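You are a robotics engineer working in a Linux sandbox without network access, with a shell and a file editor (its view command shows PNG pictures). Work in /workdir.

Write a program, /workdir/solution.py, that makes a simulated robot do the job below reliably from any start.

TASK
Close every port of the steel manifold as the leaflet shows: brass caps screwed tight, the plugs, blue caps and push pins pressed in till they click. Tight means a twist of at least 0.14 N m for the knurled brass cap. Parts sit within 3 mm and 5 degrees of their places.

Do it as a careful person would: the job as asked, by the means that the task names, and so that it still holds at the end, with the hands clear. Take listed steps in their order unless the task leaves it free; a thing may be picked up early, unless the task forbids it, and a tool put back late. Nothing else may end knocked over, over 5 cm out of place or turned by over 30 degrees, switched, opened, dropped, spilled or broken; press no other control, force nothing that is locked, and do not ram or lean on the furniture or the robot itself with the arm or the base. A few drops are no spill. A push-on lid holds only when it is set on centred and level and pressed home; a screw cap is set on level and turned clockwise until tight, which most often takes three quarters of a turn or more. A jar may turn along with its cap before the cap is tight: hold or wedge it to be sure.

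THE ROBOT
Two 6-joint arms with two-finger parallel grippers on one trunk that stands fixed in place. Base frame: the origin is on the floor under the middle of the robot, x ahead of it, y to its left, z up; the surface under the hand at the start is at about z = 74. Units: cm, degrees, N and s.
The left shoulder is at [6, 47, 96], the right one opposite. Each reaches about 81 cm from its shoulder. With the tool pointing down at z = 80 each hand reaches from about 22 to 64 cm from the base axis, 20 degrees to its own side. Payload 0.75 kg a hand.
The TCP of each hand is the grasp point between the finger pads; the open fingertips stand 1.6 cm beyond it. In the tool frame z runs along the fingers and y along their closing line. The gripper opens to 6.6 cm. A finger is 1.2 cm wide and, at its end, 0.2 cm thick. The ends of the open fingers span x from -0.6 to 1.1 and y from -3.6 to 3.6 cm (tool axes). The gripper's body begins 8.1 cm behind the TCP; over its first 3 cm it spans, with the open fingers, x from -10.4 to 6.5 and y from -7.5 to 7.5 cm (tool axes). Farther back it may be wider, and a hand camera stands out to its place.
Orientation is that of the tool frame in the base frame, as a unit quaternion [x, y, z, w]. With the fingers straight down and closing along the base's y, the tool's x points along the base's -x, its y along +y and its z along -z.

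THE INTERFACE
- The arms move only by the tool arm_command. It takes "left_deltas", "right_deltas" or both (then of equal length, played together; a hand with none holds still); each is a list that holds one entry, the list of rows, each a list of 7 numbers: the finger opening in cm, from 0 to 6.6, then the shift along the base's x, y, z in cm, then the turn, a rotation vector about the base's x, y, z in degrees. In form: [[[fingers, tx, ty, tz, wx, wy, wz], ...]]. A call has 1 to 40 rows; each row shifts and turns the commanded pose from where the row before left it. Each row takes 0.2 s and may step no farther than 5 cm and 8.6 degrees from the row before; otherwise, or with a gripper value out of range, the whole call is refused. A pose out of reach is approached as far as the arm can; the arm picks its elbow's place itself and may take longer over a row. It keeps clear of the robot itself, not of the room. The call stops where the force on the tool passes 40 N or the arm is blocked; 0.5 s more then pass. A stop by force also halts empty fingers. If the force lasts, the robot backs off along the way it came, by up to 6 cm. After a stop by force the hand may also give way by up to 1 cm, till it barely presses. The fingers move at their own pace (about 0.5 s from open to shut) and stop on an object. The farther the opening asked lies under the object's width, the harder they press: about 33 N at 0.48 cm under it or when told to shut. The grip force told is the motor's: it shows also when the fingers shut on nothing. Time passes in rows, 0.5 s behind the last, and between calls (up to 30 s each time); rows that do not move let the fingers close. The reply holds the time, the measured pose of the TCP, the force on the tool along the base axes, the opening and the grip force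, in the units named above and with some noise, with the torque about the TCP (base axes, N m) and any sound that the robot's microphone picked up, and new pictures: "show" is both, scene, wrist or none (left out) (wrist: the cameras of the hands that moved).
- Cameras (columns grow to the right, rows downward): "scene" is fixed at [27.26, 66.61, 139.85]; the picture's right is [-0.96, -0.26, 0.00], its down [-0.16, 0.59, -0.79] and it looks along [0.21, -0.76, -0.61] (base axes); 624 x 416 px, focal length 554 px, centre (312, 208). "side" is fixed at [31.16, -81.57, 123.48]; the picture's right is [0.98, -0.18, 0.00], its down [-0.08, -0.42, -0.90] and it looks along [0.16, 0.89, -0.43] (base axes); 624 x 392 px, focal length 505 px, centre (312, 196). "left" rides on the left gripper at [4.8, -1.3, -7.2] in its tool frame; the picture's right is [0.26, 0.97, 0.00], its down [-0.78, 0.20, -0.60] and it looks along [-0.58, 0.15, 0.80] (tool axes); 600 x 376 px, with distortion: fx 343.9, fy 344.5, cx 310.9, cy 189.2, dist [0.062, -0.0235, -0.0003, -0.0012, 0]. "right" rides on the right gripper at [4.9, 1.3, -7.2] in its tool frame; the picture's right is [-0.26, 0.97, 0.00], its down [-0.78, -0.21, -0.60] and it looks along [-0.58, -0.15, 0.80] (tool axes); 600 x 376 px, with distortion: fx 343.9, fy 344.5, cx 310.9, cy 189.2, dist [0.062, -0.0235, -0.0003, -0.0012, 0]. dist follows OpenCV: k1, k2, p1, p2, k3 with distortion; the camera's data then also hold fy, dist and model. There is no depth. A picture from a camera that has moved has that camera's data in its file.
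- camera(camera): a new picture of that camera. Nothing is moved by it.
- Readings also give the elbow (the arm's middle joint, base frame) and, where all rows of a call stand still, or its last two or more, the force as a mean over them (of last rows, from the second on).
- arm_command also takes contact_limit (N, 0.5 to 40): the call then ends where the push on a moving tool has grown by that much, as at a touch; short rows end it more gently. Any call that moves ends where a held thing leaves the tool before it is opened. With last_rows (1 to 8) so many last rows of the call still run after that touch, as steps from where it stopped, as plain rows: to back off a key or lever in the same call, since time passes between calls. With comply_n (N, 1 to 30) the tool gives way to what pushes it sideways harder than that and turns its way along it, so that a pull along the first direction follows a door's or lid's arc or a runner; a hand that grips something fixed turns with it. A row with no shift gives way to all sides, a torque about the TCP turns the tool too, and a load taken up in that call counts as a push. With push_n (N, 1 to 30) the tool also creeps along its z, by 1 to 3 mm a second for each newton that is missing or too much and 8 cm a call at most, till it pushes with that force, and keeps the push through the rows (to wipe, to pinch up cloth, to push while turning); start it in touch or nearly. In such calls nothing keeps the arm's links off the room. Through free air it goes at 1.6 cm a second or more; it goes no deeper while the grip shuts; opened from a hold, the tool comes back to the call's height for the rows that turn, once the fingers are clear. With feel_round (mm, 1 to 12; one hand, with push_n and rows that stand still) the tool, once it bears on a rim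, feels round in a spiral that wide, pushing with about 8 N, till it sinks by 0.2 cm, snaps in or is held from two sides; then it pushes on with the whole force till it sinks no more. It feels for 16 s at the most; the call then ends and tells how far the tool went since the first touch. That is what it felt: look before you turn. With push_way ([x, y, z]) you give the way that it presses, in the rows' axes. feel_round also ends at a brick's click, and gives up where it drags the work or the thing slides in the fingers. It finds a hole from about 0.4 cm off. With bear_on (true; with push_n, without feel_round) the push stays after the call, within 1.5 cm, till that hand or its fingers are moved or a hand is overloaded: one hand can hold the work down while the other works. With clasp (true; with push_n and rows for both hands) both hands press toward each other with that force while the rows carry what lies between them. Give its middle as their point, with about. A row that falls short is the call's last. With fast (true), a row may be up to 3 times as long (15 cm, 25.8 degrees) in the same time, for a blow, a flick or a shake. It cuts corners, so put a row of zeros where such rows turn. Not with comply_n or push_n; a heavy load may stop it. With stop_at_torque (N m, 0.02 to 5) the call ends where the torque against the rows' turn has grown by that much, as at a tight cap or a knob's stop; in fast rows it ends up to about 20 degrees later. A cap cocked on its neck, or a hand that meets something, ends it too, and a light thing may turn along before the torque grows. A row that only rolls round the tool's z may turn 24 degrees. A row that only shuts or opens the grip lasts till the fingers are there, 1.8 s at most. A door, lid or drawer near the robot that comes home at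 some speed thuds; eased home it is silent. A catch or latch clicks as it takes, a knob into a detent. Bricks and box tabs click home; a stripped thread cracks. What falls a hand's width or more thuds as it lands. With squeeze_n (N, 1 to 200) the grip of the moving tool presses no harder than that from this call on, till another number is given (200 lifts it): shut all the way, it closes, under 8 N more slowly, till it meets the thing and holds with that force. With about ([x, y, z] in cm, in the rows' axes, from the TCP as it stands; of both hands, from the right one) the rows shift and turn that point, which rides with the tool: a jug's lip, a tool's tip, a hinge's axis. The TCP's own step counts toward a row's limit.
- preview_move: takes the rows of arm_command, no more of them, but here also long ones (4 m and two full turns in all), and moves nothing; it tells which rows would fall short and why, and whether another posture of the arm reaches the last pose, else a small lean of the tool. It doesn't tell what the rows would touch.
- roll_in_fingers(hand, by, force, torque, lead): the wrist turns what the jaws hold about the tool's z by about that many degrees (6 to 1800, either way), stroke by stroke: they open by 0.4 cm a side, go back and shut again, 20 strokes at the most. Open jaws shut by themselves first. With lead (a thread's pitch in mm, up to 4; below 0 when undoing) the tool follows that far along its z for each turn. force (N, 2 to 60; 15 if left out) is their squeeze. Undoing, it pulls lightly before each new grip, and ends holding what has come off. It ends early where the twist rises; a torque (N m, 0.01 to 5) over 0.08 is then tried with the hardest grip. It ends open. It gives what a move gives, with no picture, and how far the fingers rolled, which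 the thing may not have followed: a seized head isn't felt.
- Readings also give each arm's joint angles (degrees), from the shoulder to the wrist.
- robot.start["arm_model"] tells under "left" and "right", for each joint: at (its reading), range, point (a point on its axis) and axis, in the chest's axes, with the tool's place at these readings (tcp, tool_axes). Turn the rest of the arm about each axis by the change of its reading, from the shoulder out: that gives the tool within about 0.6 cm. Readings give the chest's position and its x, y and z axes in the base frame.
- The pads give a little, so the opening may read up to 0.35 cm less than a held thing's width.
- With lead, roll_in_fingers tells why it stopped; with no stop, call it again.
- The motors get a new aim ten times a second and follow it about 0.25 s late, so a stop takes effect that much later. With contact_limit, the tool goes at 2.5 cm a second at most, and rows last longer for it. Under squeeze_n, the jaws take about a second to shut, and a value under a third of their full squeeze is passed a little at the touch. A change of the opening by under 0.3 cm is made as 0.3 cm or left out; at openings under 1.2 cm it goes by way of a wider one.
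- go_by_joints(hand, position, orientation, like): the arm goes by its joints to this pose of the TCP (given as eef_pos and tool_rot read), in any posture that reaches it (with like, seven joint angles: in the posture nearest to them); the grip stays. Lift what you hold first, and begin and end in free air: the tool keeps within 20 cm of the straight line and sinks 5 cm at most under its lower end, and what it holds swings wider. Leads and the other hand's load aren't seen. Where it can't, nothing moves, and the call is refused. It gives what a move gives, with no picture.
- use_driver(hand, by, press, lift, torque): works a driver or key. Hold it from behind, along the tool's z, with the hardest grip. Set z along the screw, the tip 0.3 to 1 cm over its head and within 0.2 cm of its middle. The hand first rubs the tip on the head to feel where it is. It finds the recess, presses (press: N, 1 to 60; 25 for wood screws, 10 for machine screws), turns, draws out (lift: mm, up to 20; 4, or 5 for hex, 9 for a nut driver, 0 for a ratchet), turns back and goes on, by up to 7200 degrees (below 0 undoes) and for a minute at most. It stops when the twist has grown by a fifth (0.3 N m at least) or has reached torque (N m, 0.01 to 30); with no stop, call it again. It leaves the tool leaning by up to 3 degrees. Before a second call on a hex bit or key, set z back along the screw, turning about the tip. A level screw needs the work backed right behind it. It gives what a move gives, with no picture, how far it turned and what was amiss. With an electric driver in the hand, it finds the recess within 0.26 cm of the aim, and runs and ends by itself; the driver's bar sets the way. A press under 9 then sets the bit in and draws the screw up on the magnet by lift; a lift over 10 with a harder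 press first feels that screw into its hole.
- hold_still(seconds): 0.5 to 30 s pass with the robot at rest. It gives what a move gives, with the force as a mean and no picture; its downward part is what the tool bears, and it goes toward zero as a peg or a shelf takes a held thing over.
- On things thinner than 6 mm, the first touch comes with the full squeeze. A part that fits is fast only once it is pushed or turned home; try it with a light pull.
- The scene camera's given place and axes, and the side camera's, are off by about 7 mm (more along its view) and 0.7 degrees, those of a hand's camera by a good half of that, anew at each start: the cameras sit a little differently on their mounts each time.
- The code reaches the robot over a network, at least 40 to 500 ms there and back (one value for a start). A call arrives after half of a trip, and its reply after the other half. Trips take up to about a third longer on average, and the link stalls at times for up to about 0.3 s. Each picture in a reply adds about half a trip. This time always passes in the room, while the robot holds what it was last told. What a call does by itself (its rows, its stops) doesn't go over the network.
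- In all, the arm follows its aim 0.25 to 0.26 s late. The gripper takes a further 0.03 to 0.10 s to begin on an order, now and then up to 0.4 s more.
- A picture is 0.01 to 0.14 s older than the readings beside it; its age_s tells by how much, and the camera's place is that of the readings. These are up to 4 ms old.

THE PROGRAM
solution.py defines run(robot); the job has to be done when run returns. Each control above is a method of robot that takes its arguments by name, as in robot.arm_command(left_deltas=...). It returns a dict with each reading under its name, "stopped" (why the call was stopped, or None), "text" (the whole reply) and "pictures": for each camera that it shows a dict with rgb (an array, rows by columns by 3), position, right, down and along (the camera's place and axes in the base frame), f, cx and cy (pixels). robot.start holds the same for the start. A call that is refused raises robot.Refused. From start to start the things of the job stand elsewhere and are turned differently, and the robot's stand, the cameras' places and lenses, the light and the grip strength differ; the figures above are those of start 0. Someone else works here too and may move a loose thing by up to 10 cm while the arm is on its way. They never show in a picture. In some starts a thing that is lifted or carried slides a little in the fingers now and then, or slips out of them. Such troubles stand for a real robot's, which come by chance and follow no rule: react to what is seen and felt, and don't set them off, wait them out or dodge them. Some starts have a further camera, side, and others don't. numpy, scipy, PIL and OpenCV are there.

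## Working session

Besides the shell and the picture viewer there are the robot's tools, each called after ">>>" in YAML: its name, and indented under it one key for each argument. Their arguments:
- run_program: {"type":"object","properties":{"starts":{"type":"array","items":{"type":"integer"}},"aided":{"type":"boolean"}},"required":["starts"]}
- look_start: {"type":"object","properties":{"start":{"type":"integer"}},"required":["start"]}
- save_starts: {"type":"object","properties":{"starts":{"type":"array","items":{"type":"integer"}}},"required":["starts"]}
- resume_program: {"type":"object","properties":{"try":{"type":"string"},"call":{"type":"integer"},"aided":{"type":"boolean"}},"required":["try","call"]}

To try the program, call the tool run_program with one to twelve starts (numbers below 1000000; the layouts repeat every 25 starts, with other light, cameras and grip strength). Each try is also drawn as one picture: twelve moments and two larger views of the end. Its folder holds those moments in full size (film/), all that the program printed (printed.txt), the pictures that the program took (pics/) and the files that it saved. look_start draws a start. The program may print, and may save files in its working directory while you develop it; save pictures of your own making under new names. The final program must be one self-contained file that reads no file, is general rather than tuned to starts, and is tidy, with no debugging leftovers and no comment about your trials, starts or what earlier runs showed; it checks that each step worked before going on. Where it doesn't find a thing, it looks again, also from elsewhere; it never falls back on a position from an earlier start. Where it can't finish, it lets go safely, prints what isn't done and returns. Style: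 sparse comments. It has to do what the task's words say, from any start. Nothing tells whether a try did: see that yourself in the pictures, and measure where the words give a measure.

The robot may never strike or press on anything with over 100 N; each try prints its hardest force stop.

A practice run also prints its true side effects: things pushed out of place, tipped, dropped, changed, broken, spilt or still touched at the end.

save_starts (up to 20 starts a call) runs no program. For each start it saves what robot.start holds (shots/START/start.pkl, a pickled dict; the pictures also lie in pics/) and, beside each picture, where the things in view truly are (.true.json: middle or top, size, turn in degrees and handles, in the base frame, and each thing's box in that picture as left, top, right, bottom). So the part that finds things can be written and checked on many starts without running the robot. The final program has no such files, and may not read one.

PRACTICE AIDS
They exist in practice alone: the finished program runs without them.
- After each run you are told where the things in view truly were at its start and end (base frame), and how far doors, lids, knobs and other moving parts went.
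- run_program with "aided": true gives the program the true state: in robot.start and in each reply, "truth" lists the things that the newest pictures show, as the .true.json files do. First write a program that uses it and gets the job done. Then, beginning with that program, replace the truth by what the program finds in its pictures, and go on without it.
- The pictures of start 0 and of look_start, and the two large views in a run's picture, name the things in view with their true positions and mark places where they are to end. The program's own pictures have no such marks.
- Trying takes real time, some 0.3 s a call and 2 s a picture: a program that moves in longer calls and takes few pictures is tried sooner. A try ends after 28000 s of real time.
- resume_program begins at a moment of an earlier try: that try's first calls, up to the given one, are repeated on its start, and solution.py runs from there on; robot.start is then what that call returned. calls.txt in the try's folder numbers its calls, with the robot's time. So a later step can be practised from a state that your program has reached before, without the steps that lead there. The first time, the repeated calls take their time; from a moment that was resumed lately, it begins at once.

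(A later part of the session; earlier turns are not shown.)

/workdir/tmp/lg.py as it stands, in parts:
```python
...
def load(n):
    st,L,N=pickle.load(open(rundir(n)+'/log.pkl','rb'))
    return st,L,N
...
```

```bash
cd /workdir; cat dev/p3.py dev/cal.py dev/x.py dev/hook.py
```

```text
# ---------------------------------------------------------------- finding the parts

MAT_COLOUR = vec(0.385, 0.495, 0.40)


def colour_masks(view):
    """Where the picture has each kind's colour, with the mat as the standard of colour."""
    rgb = cv2.GaussianBlur(view.rgb, (0, 0), 0.6)
    mat = (greenness(rgb) > 0.07) & (rgb[..., 1] >= rgb.max(-1)) & (rgb[..., 2] > 0.55 * rgb[..., 1]) & ~view.hidden
    gains = MAT_COLOUR / np.median(rgb[mat], 0) if mat.mean() > 0.02 else vec(1, 1, 1) / 255
    hue, depth, bright = cv2.split(cv2.cvtColor((rgb * gains).astype(np.float32), cv2.COLOR_RGB2HSV))

    def near(middle, span):
        return np.abs(wrap(hue - middle)) < span

    gold = near(52, 22) & (depth > 0.57) | near(78, 28) & (depth > 0.42)
    masks = {RED: near(2, 16) & (depth > 0.5), BLUE: near(220, 25) & (depth > 0.4), BRASS: gold, YELLOW: gold,
             HOLDER: near(36, 16) & (depth > 0.3) & (depth < 0.64), COVER: (depth < 0.16) & (bright < 0.35),
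             PIN: (depth < 0.2) & (bright > 0.48), None: near(128, 40) & (depth > 0.1)}
    yellowness = (hue - 45.8) / 4 + (depth - 0.75) / 0.1 + (bright - 0.76) / 0.2
    return {kind: mask & ~view.hidden for kind, mask in masks.items()}, bright, yellowness


def middle_of(mask):
    moments = cv2.moments(mask.view(np.uint8), True)
    return vec(moments["m10"], moments["m01"]) / max(moments["m00"], 1)


def match(view, blob, kind, R, table):
    """Lays a part with the turn R on the table so that it covers the blob; gives it and how well."""
    points = np.concatenate(kind.bodies) @ R.T
    low, high = points.min(0), points.max(0)
    level = table + (high[2] - low[2]) / 2
    aim = view.on_level(middle_of(blob), level)[0]
    part = Part(kind, aim - (low + high) / 2, R)
    for step in range(3):
        whole = view.silhouette([view.local(body) for body in part.bodies()])
        shape = whole & ~view.hidden
        if not shape.any():
            return part, 0.0
        if step < 2:
            part.t += aim - view.on_level(middle_of(shape), level)[0]
    rim = cv2.convexHull(view.project(np.concatenate(part.bodies())).astype(np.float32))[:, 0]
    in_view = min(1.0, shape.sum() / whole.sum() + 0.25, view.shows(rim, -2).mean() + 0.25)
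    return part, in_view * (shape & blob).sum() / (shape | blob).sum()


def detect(view, table):
    """The loose parts that stand in a picture, each with a score."""
    (masks, bright, yellowness), found = colour_masks(view), []
    for kinds in ((RED,), (BLUE,), (BRASS, YELLOW), (COVER,), (HOLDER,)):
        mask = masks[kinds[0]].view(np.uint8)
        if kinds[0].radius > 3:
            mask = cv2.morphologyEx(mask, cv2.MORPH_OPEN, np.ones((5, 5), np.uint8))
        count, labels, stats, middles = cv2.connectedComponentsWithStats(mask)
        for k in range(1, count):
            spot = view.on_level(middles[k], table + kinds[0].height / 2)[0]
            distance = norm(spot - view.t)
            size = np.sqrt(stats[k, cv2.CC_STAT_AREA]) * distance / view.focal[0] / kinds[0].radius
            if distance > 55 or not 0.8 < size < 3.2 or not view.sees(view.local(spot[None]), 0)[0]:
                continue
            blob = labels == k
            ring = (cv2.dilate(blob.view(np.uint8), np.ones((11, 11), np.uint8)) > 0) & ~blob & ~view.hidden
            if masks[None][ring].mean() < 0.15:
                continue
            yaws = range(0, 180, 10) if kinds[0].radius > 3 else (0,)
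            bonus = 0.08 * np.median(yellowness[blob & (bright >= np.median(bright[blob]))])
            part, score = max((match(view, blob, kind, rz(yaw), table) for kind in kinds for yaw in yaws),
                              key=lambda pair: pair[1] + bonus * (pair[0].kind is YELLOW))
            if score > 0.5:
                found.append((part, score))
    return found


def survey_manifold(robot, arms, cal, hands=HANDS):
    views = [View(p) for p in robot.start["pictures"].values()]
    score, middle, yaw, _ = search_manifold(views, vec(50, 0, 78.5), 17, range(-30, 31, 5), cell=0.5)
    cal.x[:4] = np.r_[middle, yaw]
    for hand, side in (("left", 1), ("right", -1)):
        if hand not in hands: continue
        arm = arms[hand]
        for k, (off, tilt, dw) in enumerate((((-12, 8, 15), 0, 0), ((-8, 4, 13), 15, 0), ((-6, 2, 10), 15, 20), ((-3, 3, 6), 25, 0), ((-2, 10, 8), 35, -10), ((3, -2, 7), 45, 0))):
            t, M = cal.manifold()
            p = t + M @ (vec(*off) * vec(1, side, 1))
            R = lean(arm.chain.way_to(p) + side * dw, tilt)
            arm.move((p, R))
            TAG[0] = f'cal{k}'
            if k == 0:
                assert arm.find_mount()
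            view = arm.look()
            guess = None
            if k == 0:
                score, middle, yaw, scale = search_manifold([view], t, 8, cal.x[3] + np.arange(-12, 13, 2), (0.9, 0.95, 1, 1.05, 1.1))
                middle = view.t + (middle - view.t) / scale
                guess = np.r_[M.T @ (middle - t), 0, 0, yaw - cal.x[3]]
            cal.observe(arm, view, (14, 10, 6, 4, 3, 2), guess)
        p = vec(38, side * 25, 96)
        arm.move((arm.pose()[0] + 6 * UP, arm.pose()[1]), (p, lean(arm.chain.way_to(p), 0)))
    say('manifold', cal.x[:4])

def truth_of(reply, name, near):
    best = None
    T = reply.get('truth') or []
    if isinstance(T, dict): T = T.get('things', [])
    for t in T:
        if t['name'] == name and (best is None or norm(vec(*t['centre'])[:2] - near[:2]) < norm(vec(*best['centre'])[:2] - near[:2])): best = t
    return best and (best['centre'], best['yaw'], best['tilt'], best['foot_top_z'])

NAMES = {BRASS: 'knurled brass cap', BLUE: 'thread cap', RED: 'large port plug', YELLOW: 'small port plug', PIN: 'push pin', COVER: 'valve face cover', HOLDER: 'push pin holder'}

def extra(reply):
    return [l for l in reply['text'].splitlines() if not l.startswith(('left_', 'right_', 'chest', 't:', 'left joints', 'right joints', 'stops so'))]

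def grasp_pose(part, way, tilt, roll=0):
    R = lean(way, tilt, roll)
    x = 0.27 + 0.4 * min(tilt / 45, 1)
    h = part.kind.low + (0.75 - x) * np.sin(np.radians(tilt))
    return part.t + h * UP - R @ vec(x, 0, 1.74), R

def refind(arm, part):
    R = lean(arm.chain.way_to(part.t), 15)
    arm.opening = 6.6
    arm.move((part.t - 27 * R @ arm.mount[1][:, 2] - R @ arm.mount[0], R))
    kind = HOLDER if part.kind is PIN else part.kind
    found = [p for p, s in detect(arm.look(), arm.calibration.x[2] - THICKNESS) if p.kind is kind and s > .6]
    if part.kind is PIN: found = [Part(PIN, found[0].t + found[0].R @ vec(0, y, 2.6)) for y in (-2.2, 2.2)]
    return min(found, key=lambda p: norm(p.t - part.t))

def pick(arm, part, tilt, squeeze=200):
    TAG[0] = 'pick ' + part.kind.name
    part = refind(arm, part)
    way = arm.chain.way_to(part.t)
    arm.opening = min(6.6, part.kind.width + 2.2)
    p, R = grasp_pose(part, way, tilt)
    arm.move((p + 10 * UP, R))
    for k, h in enumerate((3, 1.5, .6)):
        arm.sink(p, R, [h])
        view = arm.look()
        table = arm.calibration.x[2] - THICKNESS + (2.6 if part.kind is PIN else 0)
        new, fit = Part(part.kind, (*part.t[:2], table)).fitted(view, (.5, .5, .1), (.01, .01, .01), (20, 12, 6, 3, 2) if k == 0 else (5, 3, 2))
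        if fit.share < .5: return arm.move((p + 10 * UP, R)) or pick(arm, part, tilt, squeeze)
        part = new
        p, R = grasp_pose(part, way, tilt)
    arm.sink(p, R, [0])
    say('seen', part.t, fit.share, 'miss', arm.pose()[0] - p)
    arm.grip(0.0, squeeze_n=squeeze)
    arm.send([], still=5)
    held = part.within(*arm.pose()); held.t[1] = 0
    say('grip', arm.width, arm.reply[arm.hand + '_gripper_force'], held.t, extra(arm.reply))
    held = check_held(arm, held)
    arm.move((p + 4 * UP, R))
    return check_held(arm, held)

def check_held(arm, held):
    view = arm.look()
    p, R = arm.pose()
    new, fit = held.carried(p, R).fitted(view, (.3, .1, .3), (1, 8, 1), (10, 6, 3, 2), R)
    new = new.within(p, R)
    say('held', new.t - held.t, turn_of(new.R @ held.R.T), fit.hits, round(fit.share, 2), truth_of(arm.reply, NAMES[held.kind], p))
    return held

def tool_for(held, t, way):
    """Tool pose that stands the held part upright at t."""
    up = held.R[:, 2]
    tilt = np.degrees(np.arctan2(-up[0], -up[2]))
    R = lean(way, tilt)
    return t - R @ held.t, R

def hover(arm, held, spot, way, heights=(3.2, 2, 1, .4)):
    cal = arm.calibration
    TAG[0] = 'hover'
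    for k, h in enumerate(heights):
        t, M = cal.manifold()
        p, R = tool_for(held, t + M @ spot, way)
        if k == 0:
            a, A = arm.pose()
            arm.move((vec(a[0], a[1], p[2] + 5), A), arm.above(p, R, 5))
        arm.sink(p, R, [h])
        view = arm.look()
        for b in held.carried(*arm.pose()).within(view.t, view.R).bodies(): view.screen(b)
        ok = cal.observe(arm, view, (6, 4, 3, 2))
    t, M = cal.manifold()
    p, R = tool_for(held, t + M @ spot, way)
    arm.sink(p, R, [0])
    say('entry', rel(arm, held, spot))
    return p, R

def rel(arm, held, spot):
    t, M = arm.calibration.manifold()
    return held.carried(*arm.pose()).within(t, M).t - spot

def push_in(arm, held, spot, way, depth):
    p, R = hover(arm, held, spot, way)
    TAG[0] = 'push'
    arm.move((p - (depth - .1) * UP, R), step=.25, still=2)
    say('down', rel(arm, held, spot), arm.force, extra(arm.reply))
    check_held(arm, held)
    for f in (2, 5, 8, 11, 14, 17, 20, 23):
        now = arm.pose()
        arm.follow([(vec(p[0], p[1], now[0][2] - .05), R)], load=-f * UP, still=3)
        say('f', f, rel(arm, held, spot), turn_of(arm.pose()[1] @ R.T), arm.force, extra(arm.reply))
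        if 'click' in arm.reply['text']: break
    check_held(arm, held)
    arm.move(arm.pose(), still=2)
    arm.move((arm.pose()[0] + .05 * UP, arm.pose()[1]), still=2)
    say('eased', arm.force)
    arm.grip(held.kind.width + 1.0)
    p, R = arm.pose()
    arm.move((p + 1.5 * UP - 2 * R[:, 2], R))
    arm.look()
    say('end', truth_of(arm.reply, NAMES[held.kind], p), extra(arm.reply))
    arm.move((p + 8 * UP - 2 * R[:, 2], R))


# ---- dev only
import pickle, traceback, time
np.set_printoptions(precision=2, suppress=True, linewidth=200)
LOG = []
TAG = ['']
NOTES = []
class Spy:
    def __init__(s, robot):
        s._r = robot; s.start = robot.start; s.Refused = robot.Refused
    def __getattr__(s, name):
        def call(**kw):
            r = getattr(s._r, name)(**kw)
            k = dict(r)
            if k.get('pictures'):
                k['pictures'] = {c: dict(p, rgb=cv2.imencode('.png', p['rgb'])[1]) for c, p in k['pictures'].items()}
            LOG.append((name, TAG[0], kw, k, None)); return r
        return call
def say(*a): print(f'[{len(LOG)}]', *a)
def run(robot):
    t0 = time.process_time()
    try: main(Spy(robot))
    except Exception: traceback.print_exc(file=__import__('sys').stdout)
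    finally:
        pickle.dump((dict(robot.start), LOG, NOTES), open('log.pkl', 'wb'))
        print('cpu', round(time.process_time() - t0))
try: SOURCE = open(__file__).read()
except Exception: SOURCE = ''
```

```bash
cd /workdir; cat dev/e8.py; echo ------; cat dev/e5.py; echo ------; cat tmp/lg.py tmp/rp.py tmp/sv.py tmp/st.py tmp/m.py
```

```text
def main(robot):
    cal = Calibration()
    arms = {hand: Arm(robot, hand, cal) for hand in HANDS}
    survey_manifold(robot, arms, cal, ('left',))
    arm = arms['left']
    t, M = cal.manifold()
    spot = vec(-3.2, 9.6, 2.0)
    held = pick(arm, Part(BRASS, (48.2, 23, 74)), 15, 200)
    way = arm.chain.way_to(t + M @ spot)
    p, R = hover(arm, held, spot, way + 50)
    t, M = cal.manifold()
    TAG[0] = 'screw'
    def state(tag):
        arm.look()
        tr = truth_of(arm.reply, NAMES[BRASS], t + M @ spot)
        say(tag, rel(arm, held, spot), 'F', arm.force.round(0), 'T', arm.torque, tr and (tr[0], tr[1], tr[2]), extra(arm.reply) + extra(LOG[-2][3]))
    for h in (.4, .8, 1.2):
        arm.move((p - h * UP, R), step=.5, still=2)
        state(h)
        if rel(arm, held, spot)[2] > -h + .25: break
    limit = .2
    for stroke in range(16):
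        c = t + M @ spot - (.6 + min(stroke * .05, .4)) * UP
        if stroke:
            arm.grip(3.6)
            arm.move(*[tool_for(held, c, way + a) for a in (-40, -20, 0, 20, 40, 56, 50)])
            arm.grip(0); arm.send([], still=4)
        ok = arm.follow([tool_for(held, c - a / 1800 * UP, way + 50 - a) for a in range(5, 101, 5)], stop_at_torque=limit)
        if not ok: print(arm.stopped, arm.torque, heading(arm.pose()[1][:, 1]) - 90 - way); limit += .15
        state(f'{stroke}')
        if limit > .9: break
------
def main(robot):
    cal = Calibration()
    arms = {hand: Arm(robot, hand, cal) for hand in HANDS}
    survey_manifold(robot, arms, cal)
    arm = arms['right']
    for kind, at, spot, tilt, depth in ((YELLOW, (58, -33.4), (-3.2, 0, 0), 35, 1.1), (BLUE, (49, -28.6), (3, -6, 2.2), 37, 1.5), (RED, (68.7, -19.7), (3, -9.8, 0), 42, 1.1)):
        t, M = cal.manifold()
        part = Part(kind, t + M @ (vec(*at, 74) - vec(55.7, 1, 78.5)))
        held = pick(arm, part, tilt)
        push_in(arm, held, vec(*spot), arm.chain.way_to(t + M @ spot), depth)
------
import pickle,cv2,numpy as np,sys,glob
def rundir(n):
    n,*s=str(n).split('_'); return sorted(glob.glob(f'/workdir/runs/{int(n):03d}_start'+(s[0] if s else '*')))[0]
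def load(n):
    st,L,N=pickle.load(open(rundir(n)+'/log.pkl','rb'))
    return st,L,N
def picture(L,i,cam=None):
    P=L[i-1][3]['pictures']; cam=cam or [c for c in P if c in('left','right')][0]
    p=dict(P[cam]); p['rgb']=cv2.imdecode(p['rgb'],1); p['cam']=cam
    return p
def sheet(ims,cols,out,scale=1):
    h=max(i.shape[0] for i in ims);w=max(i.shape[1] for i in ims)
    rows=(len(ims)+cols-1)//cols
    S=np.zeros((rows*h,cols*w,3),np.uint8)
    for k,i in enumerate(ims):
        S[k//cols*h:k//cols*h+i.shape[0],k%cols*w:k%cols*w+i.shape[1]]=i
    if scale!=1:S=cv2.resize(S,None,fx=scale,fy=scale,interpolation=cv2.INTER_AREA if scale<1 else cv2.INTER_CUBIC)
    cv2.imwrite(out,S)
def pic(L,i,cam=None,rot=True):
    p=picture(L,i,cam)
    im=np.ascontiguousarray(p['rgb'][:,:,::-1])
    if rot and p['cam'] in('left','right'): im=np.ascontiguousarray(im[::-1,::-1])
    cv2.putText(im,f'{i} {L[i-1][1]}',(4,16),0,.55,(0,0,255),2); return im
def withpics(L,a=1,b=10**9):
    return [i+1 for i,l in enumerate(L) if l[3].get('pictures') and a<=i+1<=b]
if __name__=='__main__':
    st,L,N=load(sys.argv[1])
    ims=[]
    for a in sys.argv[4:]:
        if '-' in a:
            lo,hi=map(int,a.split('-')); ims+=[pic(L,i,list(L[i-1][3]['pictures'])[0]) for i in withpics(L,lo,hi)]
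        else:
            i,*c=a.split(':'); ims.append(pic(L,int(i),*c))
    sheet(ims,int(sys.argv[2]),'/workdir/tmp/a.png',float(sys.argv[3]))
"""python3 tmp/rp.py RUN [from to cols scale]: replays solution.py on a log and draws the fits made between two calls."""
import sys; sys.path.insert(0,'/workdir/tmp')
from lg import *
import lg,os
st,L,N=load(sys.argv[1])
lo,hi=(int(sys.argv[2]),int(sys.argv[3])) if len(sys.argv)>3 else (0,-1)
G={'__name__':'sol'};exec(compile(open(os.environ.get('SOL','/workdir/solution.py')).read(),'solution.py','exec'),G)
class End(BaseException):pass
class Fake:
    class Refused(Exception):pass
    def __init__(s):s.start=st;s.i=0
    def __getattr__(s,name):
        def call(**kw):
            if s.i>=len(L) or 0<hi<=s.i:raise End
            n,tag,k,r,_=L[s.i];s.i+=1
            if n!=name or set(k)!=set(kw):print('DIVERGED at',s.i,n,name,set(k)^set(kw));raise End
            r=dict(r)
            if r.get('pictures'):r['pictures']={c:dict(p,rgb=cv2.imdecode(p['rgb'],1)) for c,p in r['pictures'].items()}
            return r
        return call
F=Fake();ims=[]
Fit=G['Fit'];init=Fit.__init__
def spy(self,view,image,outline,place,cov,reaches,start=None,*a,**k):
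    init(self,view,image,outline,place,cov,reaches,start,*a,**k)
    if lo<=F.i<=hi:
        im=cv2.resize(view.rgb.astype(np.uint8)[:,:,::-1],None,fx=2,fy=2,interpolation=cv2.INTER_CUBIC);U=[]
        for x,col in((np.zeros(len(self.x)) if start is None else start,(255,128,0)),(self.x,(255,0,255))):
            P=outline(x)[0];t,R=place(x);P=t+P@R.T
            for u,s in zip(view.pixels(P),view.sees(P)):
                if s:cv2.circle(im,tuple(np.rint(u*2+.5).astype(int).tolist()),1+(x is self.x),col,-1);U.append(u)
        if os.environ.get('CROP') and U:
            c=(np.mean(U,0)*2).astype(int);r=int(os.environ['CROP']);im=np.pad(im,((r,r),(r,r),(0,0)))[c[1]:c[1]+2*r,c[0]:c[0]+2*r]
        im=np.ascontiguousarray(im[::-1,::-1]);cv2.putText(im,f'{F.i} h{self.hits} s{self.share:.2f}',(4,30),0,1,(0,0,255),2);ims.append(im)
Fit.__init__=spy
try:G['main'](G['Spy'](F))
except End:pass
except Exception:
    import traceback;traceback.print_exc()
if ims:sheet(ims[-int(os.environ.get('LAST',24)):],int(sys.argv[4]),'/workdir/tmp/a.png',float(sys.argv[5]))
import sys; sys.path.insert(0,'/workdir/tmp')
from lg import *
import json
exec(open('/workdir/dev/p1.py').read());exec(open('/workdir/dev/p2.py').read())
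np.set_printoptions(precision=2,suppress=True,linewidth=200)
KN={'knurled brass cap':BRASS,'thread cap':BLUE,'large port plug':RED,'small port plug':YELLOW,'push pin':PIN,'valve face cover':COVER,'push pin holder':HOLDER}
def truth(s):
    th={}
    for f in glob.glob(f'/workdir/shots/{s%25}/pics/*.true.json'):
        for t in json.load(open(f))['things']: th[(t['name'],tuple(t['centre']))]=t
    man=[vec(*t['centre'][:2],78.5) for t in th.values() if t['name']=='steel manifold'][0]
    parts=[Part(KN[t['name']],(*t['centre'][:2],76.6 if t['name']=='push pin' else 74),rz(t['yaw']+90)) for t in th.values() if t['name'] in KN]
    if not any(p.kind is HOLDER for p in parts):
        P=[p for p in parts if p.kind is PIN];parts.append(Part(HOLDER,(P[0].t+P[1].t)/2-2.6*UP,P[0].R))
    return man,parts
def views(s,run=9):
    st,L,N=load(f'{run}_{s}');man,parts=truth(s)
    for hand,i,t,R,(mt,mR),pose,w,mount in N:
        v=View(picture(L,i));v.t,v.R=man+mR.T@(t-mt),mR.T@R
        f=[(h-mount[0])@mount[1] for h in finger_hulls(w)];v.hidden=v.silhouette(f,4)
        for h in f:v.screen(h)
        yield i,v,man,parts
if __name__=='__main__':
  for s in(1,4,5,10,11,18):
    acc={}
    for i,v,man,parts in views(s):
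        hsv=cv2.cvtColor(v.rgb/255,cv2.COLOR_RGB2HSV);hsv[...,0]=wrap(hsv[...,0]-120)+120
        box=v.silhouette([v.local(man+corners((-6.25,6.25),(-12,12),(-4.5,2)))])
        g=greenness(v.rgb);mat=(g>.1)&~v.hidden
        hsv[...,2]/=np.median(hsv[...,2][mat])
        acc.setdefault('mat',[]).append(hsv[mat][::50]);acc.setdefault('finger',[]).append(hsv[cv2.erode(v.hidden.astype(np.uint8),np.ones((25,25)))>0][::50])
        for p in parts:
            if not v.sees(v.local(p.t[None])).all():continue
            m=cv2.erode(v.silhouette([v.local(b) for b in p.bodies()]).astype(np.uint8),np.ones((7,7)))>0
            acc.setdefault(p.kind.name,[]).append(hsv[m&~v.hidden&~box])
    for k,a in sorted(acc.items()):
        a=np.concatenate(a);q=np.percentile(a,[8,50,92],axis=0)
        if len(a):print(s,f'{k:12s}','h',q[:,0].round(0),'s',q[:,1],'v',q[:,2])
import json,glob,pickle,numpy as np
for s in range(40):
    th={}
    for f in glob.glob(f'shots/{s}/pics/*.true.json'):
        for t in json.load(open(f))['things']:
            th[(t['name'],tuple(t['centre']))]=t
    st=pickle.load(open(f'shots/{s}/start.pkl','rb'))
    print(s,list(st.get('pictures',{}).keys()) or [k for k in st if k in('scene','side','left','right')],st['left_eef_pos'],st['right_eef_pos'],st['chest position'])
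    ab={'valve face cover':'cov','large port plug':'R','small port plug':'Y','thread cap':'B','knurled brass cap':'K','push pin':'P','steel manifold':'M'}
    print('    ',' '.join(f"{ab.get(k[0],k[0])}({t['centre'][0]:.0f},{t['centre'][1]:.0f}"+(f",{t['centre'][2]},{t['yaw']},{t['size']})" if ab.get(k[0]) in('M',) else f",{t['yaw']:.0f})" if ab.get(k[0]) in('cov',) else ')') for k,t in sorted(th.items())))
import cv2,numpy as np,sys
def sheet(files,cols,out,scale=1):
    ims=[cv2.imread(f) for f in files]
    h=max(i.shape[0] for i in ims);w=max(i.shape[1] for i in ims)
    rows=(len(ims)+cols-1)//cols
    S=np.zeros((rows*h,cols*w,3),np.uint8)
    for k,i in enumerate(ims):
        S[k//cols*h:k//cols*h+i.shape[0],k%cols*w:k%cols*w+i.shape[1]]=i
    if scale!=1:S=cv2.resize(S,None,fx=scale,fy=scale,interpolation=cv2.INTER_AREA if scale<1 else cv2.INTER_CUBIC)
    cv2.imwrite(out,S)
if __name__=='__main__':
    sheet(sys.argv[4:],int(sys.argv[2]),sys.argv[1],float(sys.argv[3]))
```

```bash
cd /workdir; python3 tmp/st.py | head -60; python3 -c "
import json
d=json.load(open('shots/0/pics/'+sorted(__import__('os').listdir('shots/0/pics'))[0])) if False else None
import os; print(os.listdir('shots/0'), os.listdir('shots/0/pics'))
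"
```

```text
0 ['scene', 'right', 'left', 'side'] [31.17, 16.79, 106.94] [32.69, -13.32, 100.82] [0.01, 0.01, 96.0]
     K(36,11) K(48,23) R(69,-20) R(69,-9) P(67,28) P(68,24) Y(55,-17) Y(58,-33) Y(60,-24) M(56,1,77.3,-90.0,[24.0, 12.5, 6.7]) B(42,-13) B(49,-29) cov(59,24,-94)
1 ['scene', 'right', 'left', 'side'] [37.51, 18.45, 99.9] [33.34, -11.48, 103.54] [-0.0, -0.0, 95.98]
     K(44,21) K(46,14) R(64,-27) R(72,-17) P(67,8) P(67,12) push pin holder(67,10) Y(51,-22) Y(56,-31) Y(57,-26) M(56,1,77.3,-90.0,[24.0, 12.5, 6.7]) B(42,-12) B(48,-28) cov(51,23,-104)
2 ['scene', 'right', 'left', 'side'] [26.64, 11.34, 107.5] [34.22, -69.93, 107.16] [-0.01, -0.01, 95.99]
     K(38,16) K(49,28) R(62,-28) R(68,-19) P(64,28) P(64,23) Y(47,-30) Y(56,-15) Y(68,-13) M(56,1,77.3,-90.0,[24.0, 12.5, 6.7]) B(49,-14) B(61,-20) cov(54,19,-97)
3 ['scene', 'right', 'left', 'side'] [35.01, 22.88, 104.48] [27.94, -7.14, 108.59] [0.0, -0.0, 95.99]
     K(38,12) K(44,20) R(64,-27) R(66,-19) P(65,25) P(66,29) push pin holder(66,27) Y(43,-12) Y(58,-22) Y(58,-16) M(56,1,77.3,-90.0,[24.0, 12.5, 6.7]) B(43,-6) B(46,-19) cov(52,23,-89)
4 ['scene', 'right', 'left', 'side'] [35.67, 21.87, 105.56] [33.94, -9.55, 103.38] [-0.01, -0.0, 96.0]
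     K(38,12) K(50,28) R(66,-27) R(67,-18) P(63,20) P(65,24) push pin holder(64,22) Y(45,-10) Y(46,-22) Y(52,-18) M(56,1,77.3,-90.0,[24.0, 12.5, 6.7]) B(38,-23) B(40,-18) cov(56,20,-101)
5 ['scene', 'right', 'left', 'side'] [32.21, 14.74, 102.91] [34.22, -8.04, 96.38] [-0.01, -0.01, 95.99]
     K(44,21) K(49,27) R(63,-29) R(63,-14) P(72,26) P(72,22) Y(43,-25) Y(54,-17) Y(55,-31) M(56,1,77.3,-90.0,[24.0, 12.5, 6.7]) B(45,-9) B(50,-30) cov(56,25,-88)
6 ['scene', 'right', 'left', 'side'] [45.62, 29.63, 99.8] [33.47, -11.05, 98.55] [-0.0, 0.01, 96.02]
     K(38,15) K(40,26) R(66,-16) R(68,-25) P(64,17) P(64,21) push pin holder(64,19) Y(50,-17) Y(57,-19) Y(68,-30) M(56,1,77.3,-90.0,[24.0, 12.5, 6.7]) B(36,-16) B(37,-8) cov(55,21,-72)
7 ['scene', 'right', 'left', 'side'] [39.71, 20.48, 98.75] [34.1, -8.76, 103.16] [-0.01, 0.01, 96.0]
     K(46,20) K(51,30) R(63,-21) R(65,-15) P(68,21) P(68,26) push pin holder(68,23) Y(43,-7) Y(49,-21) Y(55,-23) M(56,1,77.3,-90.0,[24.0, 12.5, 6.7]) B(45,-16) B(46,-28) cov(59,27,-88)
8 ['scene', 'right', 'left', 'side'] [42.08, 23.86, 100.53] [34.3, -8.01, 102.14] [-0.0, -0.0, 95.99]
     K(37,7) K(61,31) R(65,-30) R(66,-12) P(70,20) P(71,25) push pin holder(70,23) Y(47,-20) Y(55,-16) Y(57,-27) M(56,1,77.3,-90.0,[24.0, 12.5, 6.7]) B(38,-20) B(46,-12) cov(50,26,-122)
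9 ['scene', 'right', 'left', 'side'] [26.49, 11.84, 107.31] [34.03, -9.04, 101.65] [-0.01, -0.01, 96.01]
     K(39,11) K(48,18) R(62,-20) R(74,-22) P(65,21) P(65,26) Y(44,-26) Y(46,-11) Y(49,-23) M(56,1,77.3,-90.0,[24.0, 12.5, 6.7]) B(41,-12) B(62,-25) cov(55,21,-124)
10 ['scene', 'right', 'left', 'side'] [34.09, 9.3, 102.25] [30.88, -73.29, 101.44] [-0.01, -0.0, 95.99]
     K(38,-2) K(55,21) R(62,-28) R(69,-27) P(65,19) P(66,15) push pin holder(66,17) Y(55,-42) Y(64,-38) Y(69,-17) M(56,-9,77.3,-90.0,[24.0, 12.5, 6.7]) B(38,-25) B(47,-31) cov(53,12,-54)
11 ['scene', 'right', 'left', 'side'] [34.18, 24.0, 103.34] [33.9, -9.34, 102.27] [-0.01, 0.01, 96.0]
     K(46,11) K(48,28) R(66,-6) R(74,-24) P(64,24) P(65,28) push pin holder(65,26) Y(46,-8) Y(50,-20) Y(60,-22) M(56,1,77.3,-90.0,[24.0, 12.5, 6.7]) B(36,-13) B(62,-30) cov(51,20,-114)
12 ['scene', 'right', 'left', 'side'] [26.28, 12.16, 108.87] [32.36, -14.17, 105.19] [0.0, -0.0, 96.0]
     K(44,19) K(50,19) R(61,-24) R(64,-16) P(66,24) P(69,20) Y(46,-22) Y(52,-22) Y(66,-28) M(56,1,77.3,-90.0,[24.0, 12.5, 6.7]) B(43,-13) B(49,-28) cov(57,19,-105)
13 ['scene', 'right', 'left', 'side'] [31.31, 16.52, 107.37] [41.61, -76.57, 97.8] [0.0, 0.01, 96.0]
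     K(43,19) K(48,20) R(62,-28) R(66,-17) P(67,23) P(68,27) Y(54,-30) Y(57,-18) Y(60,-23) M(56,1,77.3,-90.0,[24.0, 12.5, 6.7]) B(43,-14) B(48,-23) cov(58,26,-78)
14 ['scene', 'right', 'left', 'side'] [31.18, 16.74, 107.48] [35.22, -68.35, 99.77] [0.01, -0.01, 95.98]
     K(46,14) K(55,32) R(62,-20) R(64,-30) P(67,28) P(67,24) Y(53,-21) Y(55,-28) Y(61,-14) M(56,1,77.3,-90.0,[24.0, 12.5, 6.7]) B(41,-22) B(41,-6) cov(52,25,-103)
15 ['scene', 'right', 'left', 'side'] [31.41, 16.31, 107.6] [39.0, -14.53, 96.48] [-0.0, -0.01, 95.99]
     K(42,11) K(54,29) R(65,-22) R(68,-17) P(67,17) P(67,21) Y(43,-11) Y(56,-18) Y(61,-34) M(56,1,77.3,-90.0,[24.0, 12.5, 6.7]) B(47,-19) B(49,-30) cov(57,19,-64)
16 ['scene', 'right', 'left', 'side'] [26.56, 11.7, 107.27] [33.4, -11.33, 101.26] [0.01, -0.01, 96.01]
     K(44,24) K(46,8) R(63,-16) R(68,-18) P(63,27) P(65,23) Y(46,-20) Y(59,-24) Y(62,-32) M(56,1,77.3,-90.0,[24.0, 12.5, 6.7]) B(40,-24) B(52,-14) cov(54,25,-59)
17 ['scene', 'right', 'left', 'side'] [31.0, 17.16, 106.06] [33.38, -11.37, 102.03] [-0.0, 0.02, 96.0]
     K(38,17) K(48,20) R(63,-18) R(64,-24) P(64,18) P(64,22) Y(49,-14) Y(57,-18) Y(61,-33) M(56,1,77.3,-90.0,[24.0, 12.5, 6.7]) B(38,-16) B(49,-23) cov(56,27,-100)
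18 ['scene', 'right', 'left', 'side'] [26.23, 12.28, 106.77] [33.13, -12.1, 104.0] [-0.01, 0.01, 96.0]
     K(38,14) K(45,17) R(68,-24) R(69,-10) P(68,23) P(69,28) Y(53,-18) Y(58,-18) Y(68,-16) M(56,1,77.3,-90.0,[24.0, 12.5, 6.7]) B(38,-25) B(43,-19) cov(55,23,-115)
19 ['scene', 'right', 'left', 'side'] [37.93, 17.37, 98.83] [38.14, -16.83, 98.52] [0.02, -0.0, 95.99]
     K(37,13) K(48,29) R(63,-20) R(70,-20) P(66,17) P(67,21) push pin holder(67,19) Y(51,-19) Y(56,-25) Y(57,-33) M(56,1,77.3,-90.0,[24.0, 12.5, 6.7]) B(40,-18) B(45,-23) cov(55,19,-113)
20 ['scene', 'right', 'left', 'side'] [36.63, 20.09, 102.27] [33.11, -12.21, 99.92] [0.01, 0.01, 95.98]
     K(46,20) K(46,13) R(64,-16) R(64,-23) P(66,22) P(68,27) push pin holder(67,25) Y(49,-30) Y(53,-24) Y(56,-15) M(56,1,77.3,-90.0,[24.0, 12.5, 6.7]) B(47,-8) B(52,-18) cov(56,22,-120)
21 ['scene', 'right', 'left', 'side'] [32.22, 14.63, 102.26] [32.17, -14.6, 103.82] [-0.0, -0.01, 96.0]
     K(41,18) K(48,18) R(63,-19) R(72,-27) P(64,25) P(65,30) push pin holder(65,27) Y(45,-12) Y(46,-19) Y(51,-26) M(56,1,77.3,-90.0,[24.0, 12.5, 6.7]) B(36,-15) B(52,-16) cov(55,22,-87)
22 ['scene', 'right', 'left', 'side'] [30.4, 18.17, 109.39] [34.25, -7.97, 96.39] [0.01, -0.01, 96.0]
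     K(42,14) K(56,31) R(63,-15) R(72,-22) P(64,30) P(64,26) Y(52,-15) Y(53,-30) Y(58,-16) M(56,1,77.3,-90.0,[24.0, 12.5, 6.7]) B(40,-16) B(49,-24) cov(52,20,-105)
23 ['scene', 'right', 'left', 'side'] [37.09, 19.22, 99.14] [32.55, -13.63, 101.97] [0.01, 0.0, 96.01]
     K(38,27) K(46,22) R(64,-16) R(64,-26) P(64,25) P(65,29) push pin holder(64,27) Y(50,-15) Y(58,-24) Y(64,-20) M(56,1,77.3,-90.0,[24.0, 12.5, 6.7]) B(41,-17) B(48,-22) cov(57,23,-83)
24 ['scene', 'right', 'left', 'side'] [36.18, 20.95, 101.96] [32.8, -13.02, 103.03] [-0.01, 0.01, 95.99]
     K(41,19) K(45,13) R(64,-16) R(66,-22) P(66,21) P(66,25) push pin holder(66,23) Y(47,-17) Y(50,-23) Y(52,-19) M(56,1,77.3,-90.0,[24.0, 12.5, 6.7]) B(35,-11) B(41,-12) cov(52,26,-66)
25 ['scene', 'right', 'left', 'side'] [32.37, 14.27, 102.32] [38.92, -14.74, 96.44] [0.0, 0.01, 96.01]
     K(36,11) K(48,23) R(69,-20) R(69,-9) P(67,28) P(68,24) Y(55,-17) Y(58,-33) Y(60,-24) M(56,1,77.3,-90.0,[24.0, 12.5, 6.7]) B(42,-13) B(49,-29) cov(59,24,-94)
26 ['scene', 'right', 'left', 'side'] [30.99, 17.12, 107.37] [38.92, -14.76, 96.47] [0.01, 0.0, 96.01]
     K(44,21) K(46,14) R(64,-27) R(72,-17) P(67,8) P(67,12) push pin holder(67,10) Y(51,-22) Y(56,-31) Y(57,-26) M(56,1,77.3,-90.0,[24.0, 12.5, 6.7]) B(42,-12) B(48,-28) cov(51,23,-104)
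27 ['scene', 'right', 'left', 'side'] [38.7, 15.55, 96.47] [41.94, -76.25, 100.61] [0.01, -0.01, 95.99]
     K(38,16) K(49,28) R(62,-28) R(68,-19) leaflet(81,6) P(64,28) P(64,23) push pin holder(64,26) Y(47,-30) Y(56,-15) Y(68,-13) M(56,1,77.3,-90.0,[24.0, 12.5, 6.7]) B(49,-14) B(61,-20) cov(54,19,-97)
28 ['scene', 'right', 'left', 'side'] [42.24, 25.58, 100.72] [27.69, -8.07, 104.56] [-0.0, 0.01, 96.01]
     K(38,12) K(44,20) R(64,-27) R(66,-19) P(65,25) P(66,29) push pin holder(66,27) Y(43,-12) Y(58,-22) Y(58,-16) M(56,1,77.3,-90.0,[24.0, 12.5, 6.7]) B(43,-6) B(46,-19) cov(52,23,-89)
29 ['scene', 'right', 'left', 'side'] [35.57, 22.0, 105.89] [32.94, -12.65, 104.72] [-0.02, 0.0, 96.0]
     K(38,12) K(50,28) R(66,-27) R(67,-18) P(63,20) P(65,24) push pin holder(64,22) Y(45,-10) Y(46,-22) Y(52,-18) M(56,1,77.3,-90.0,[24.0, 12.5, 6.7]) B(38,-23) B(40,-18) cov(56,20,-101)
['start.pkl', 'pics'] ['000_scene.png', '000_left.json', '000_left.png', '000_side.true.json', '000_scene.json', '000_scene.true.json', '000_right.true.json', '000_right.png', '000_left.true.json', '000_side.json', '000_right.json', '000_side.png']
```

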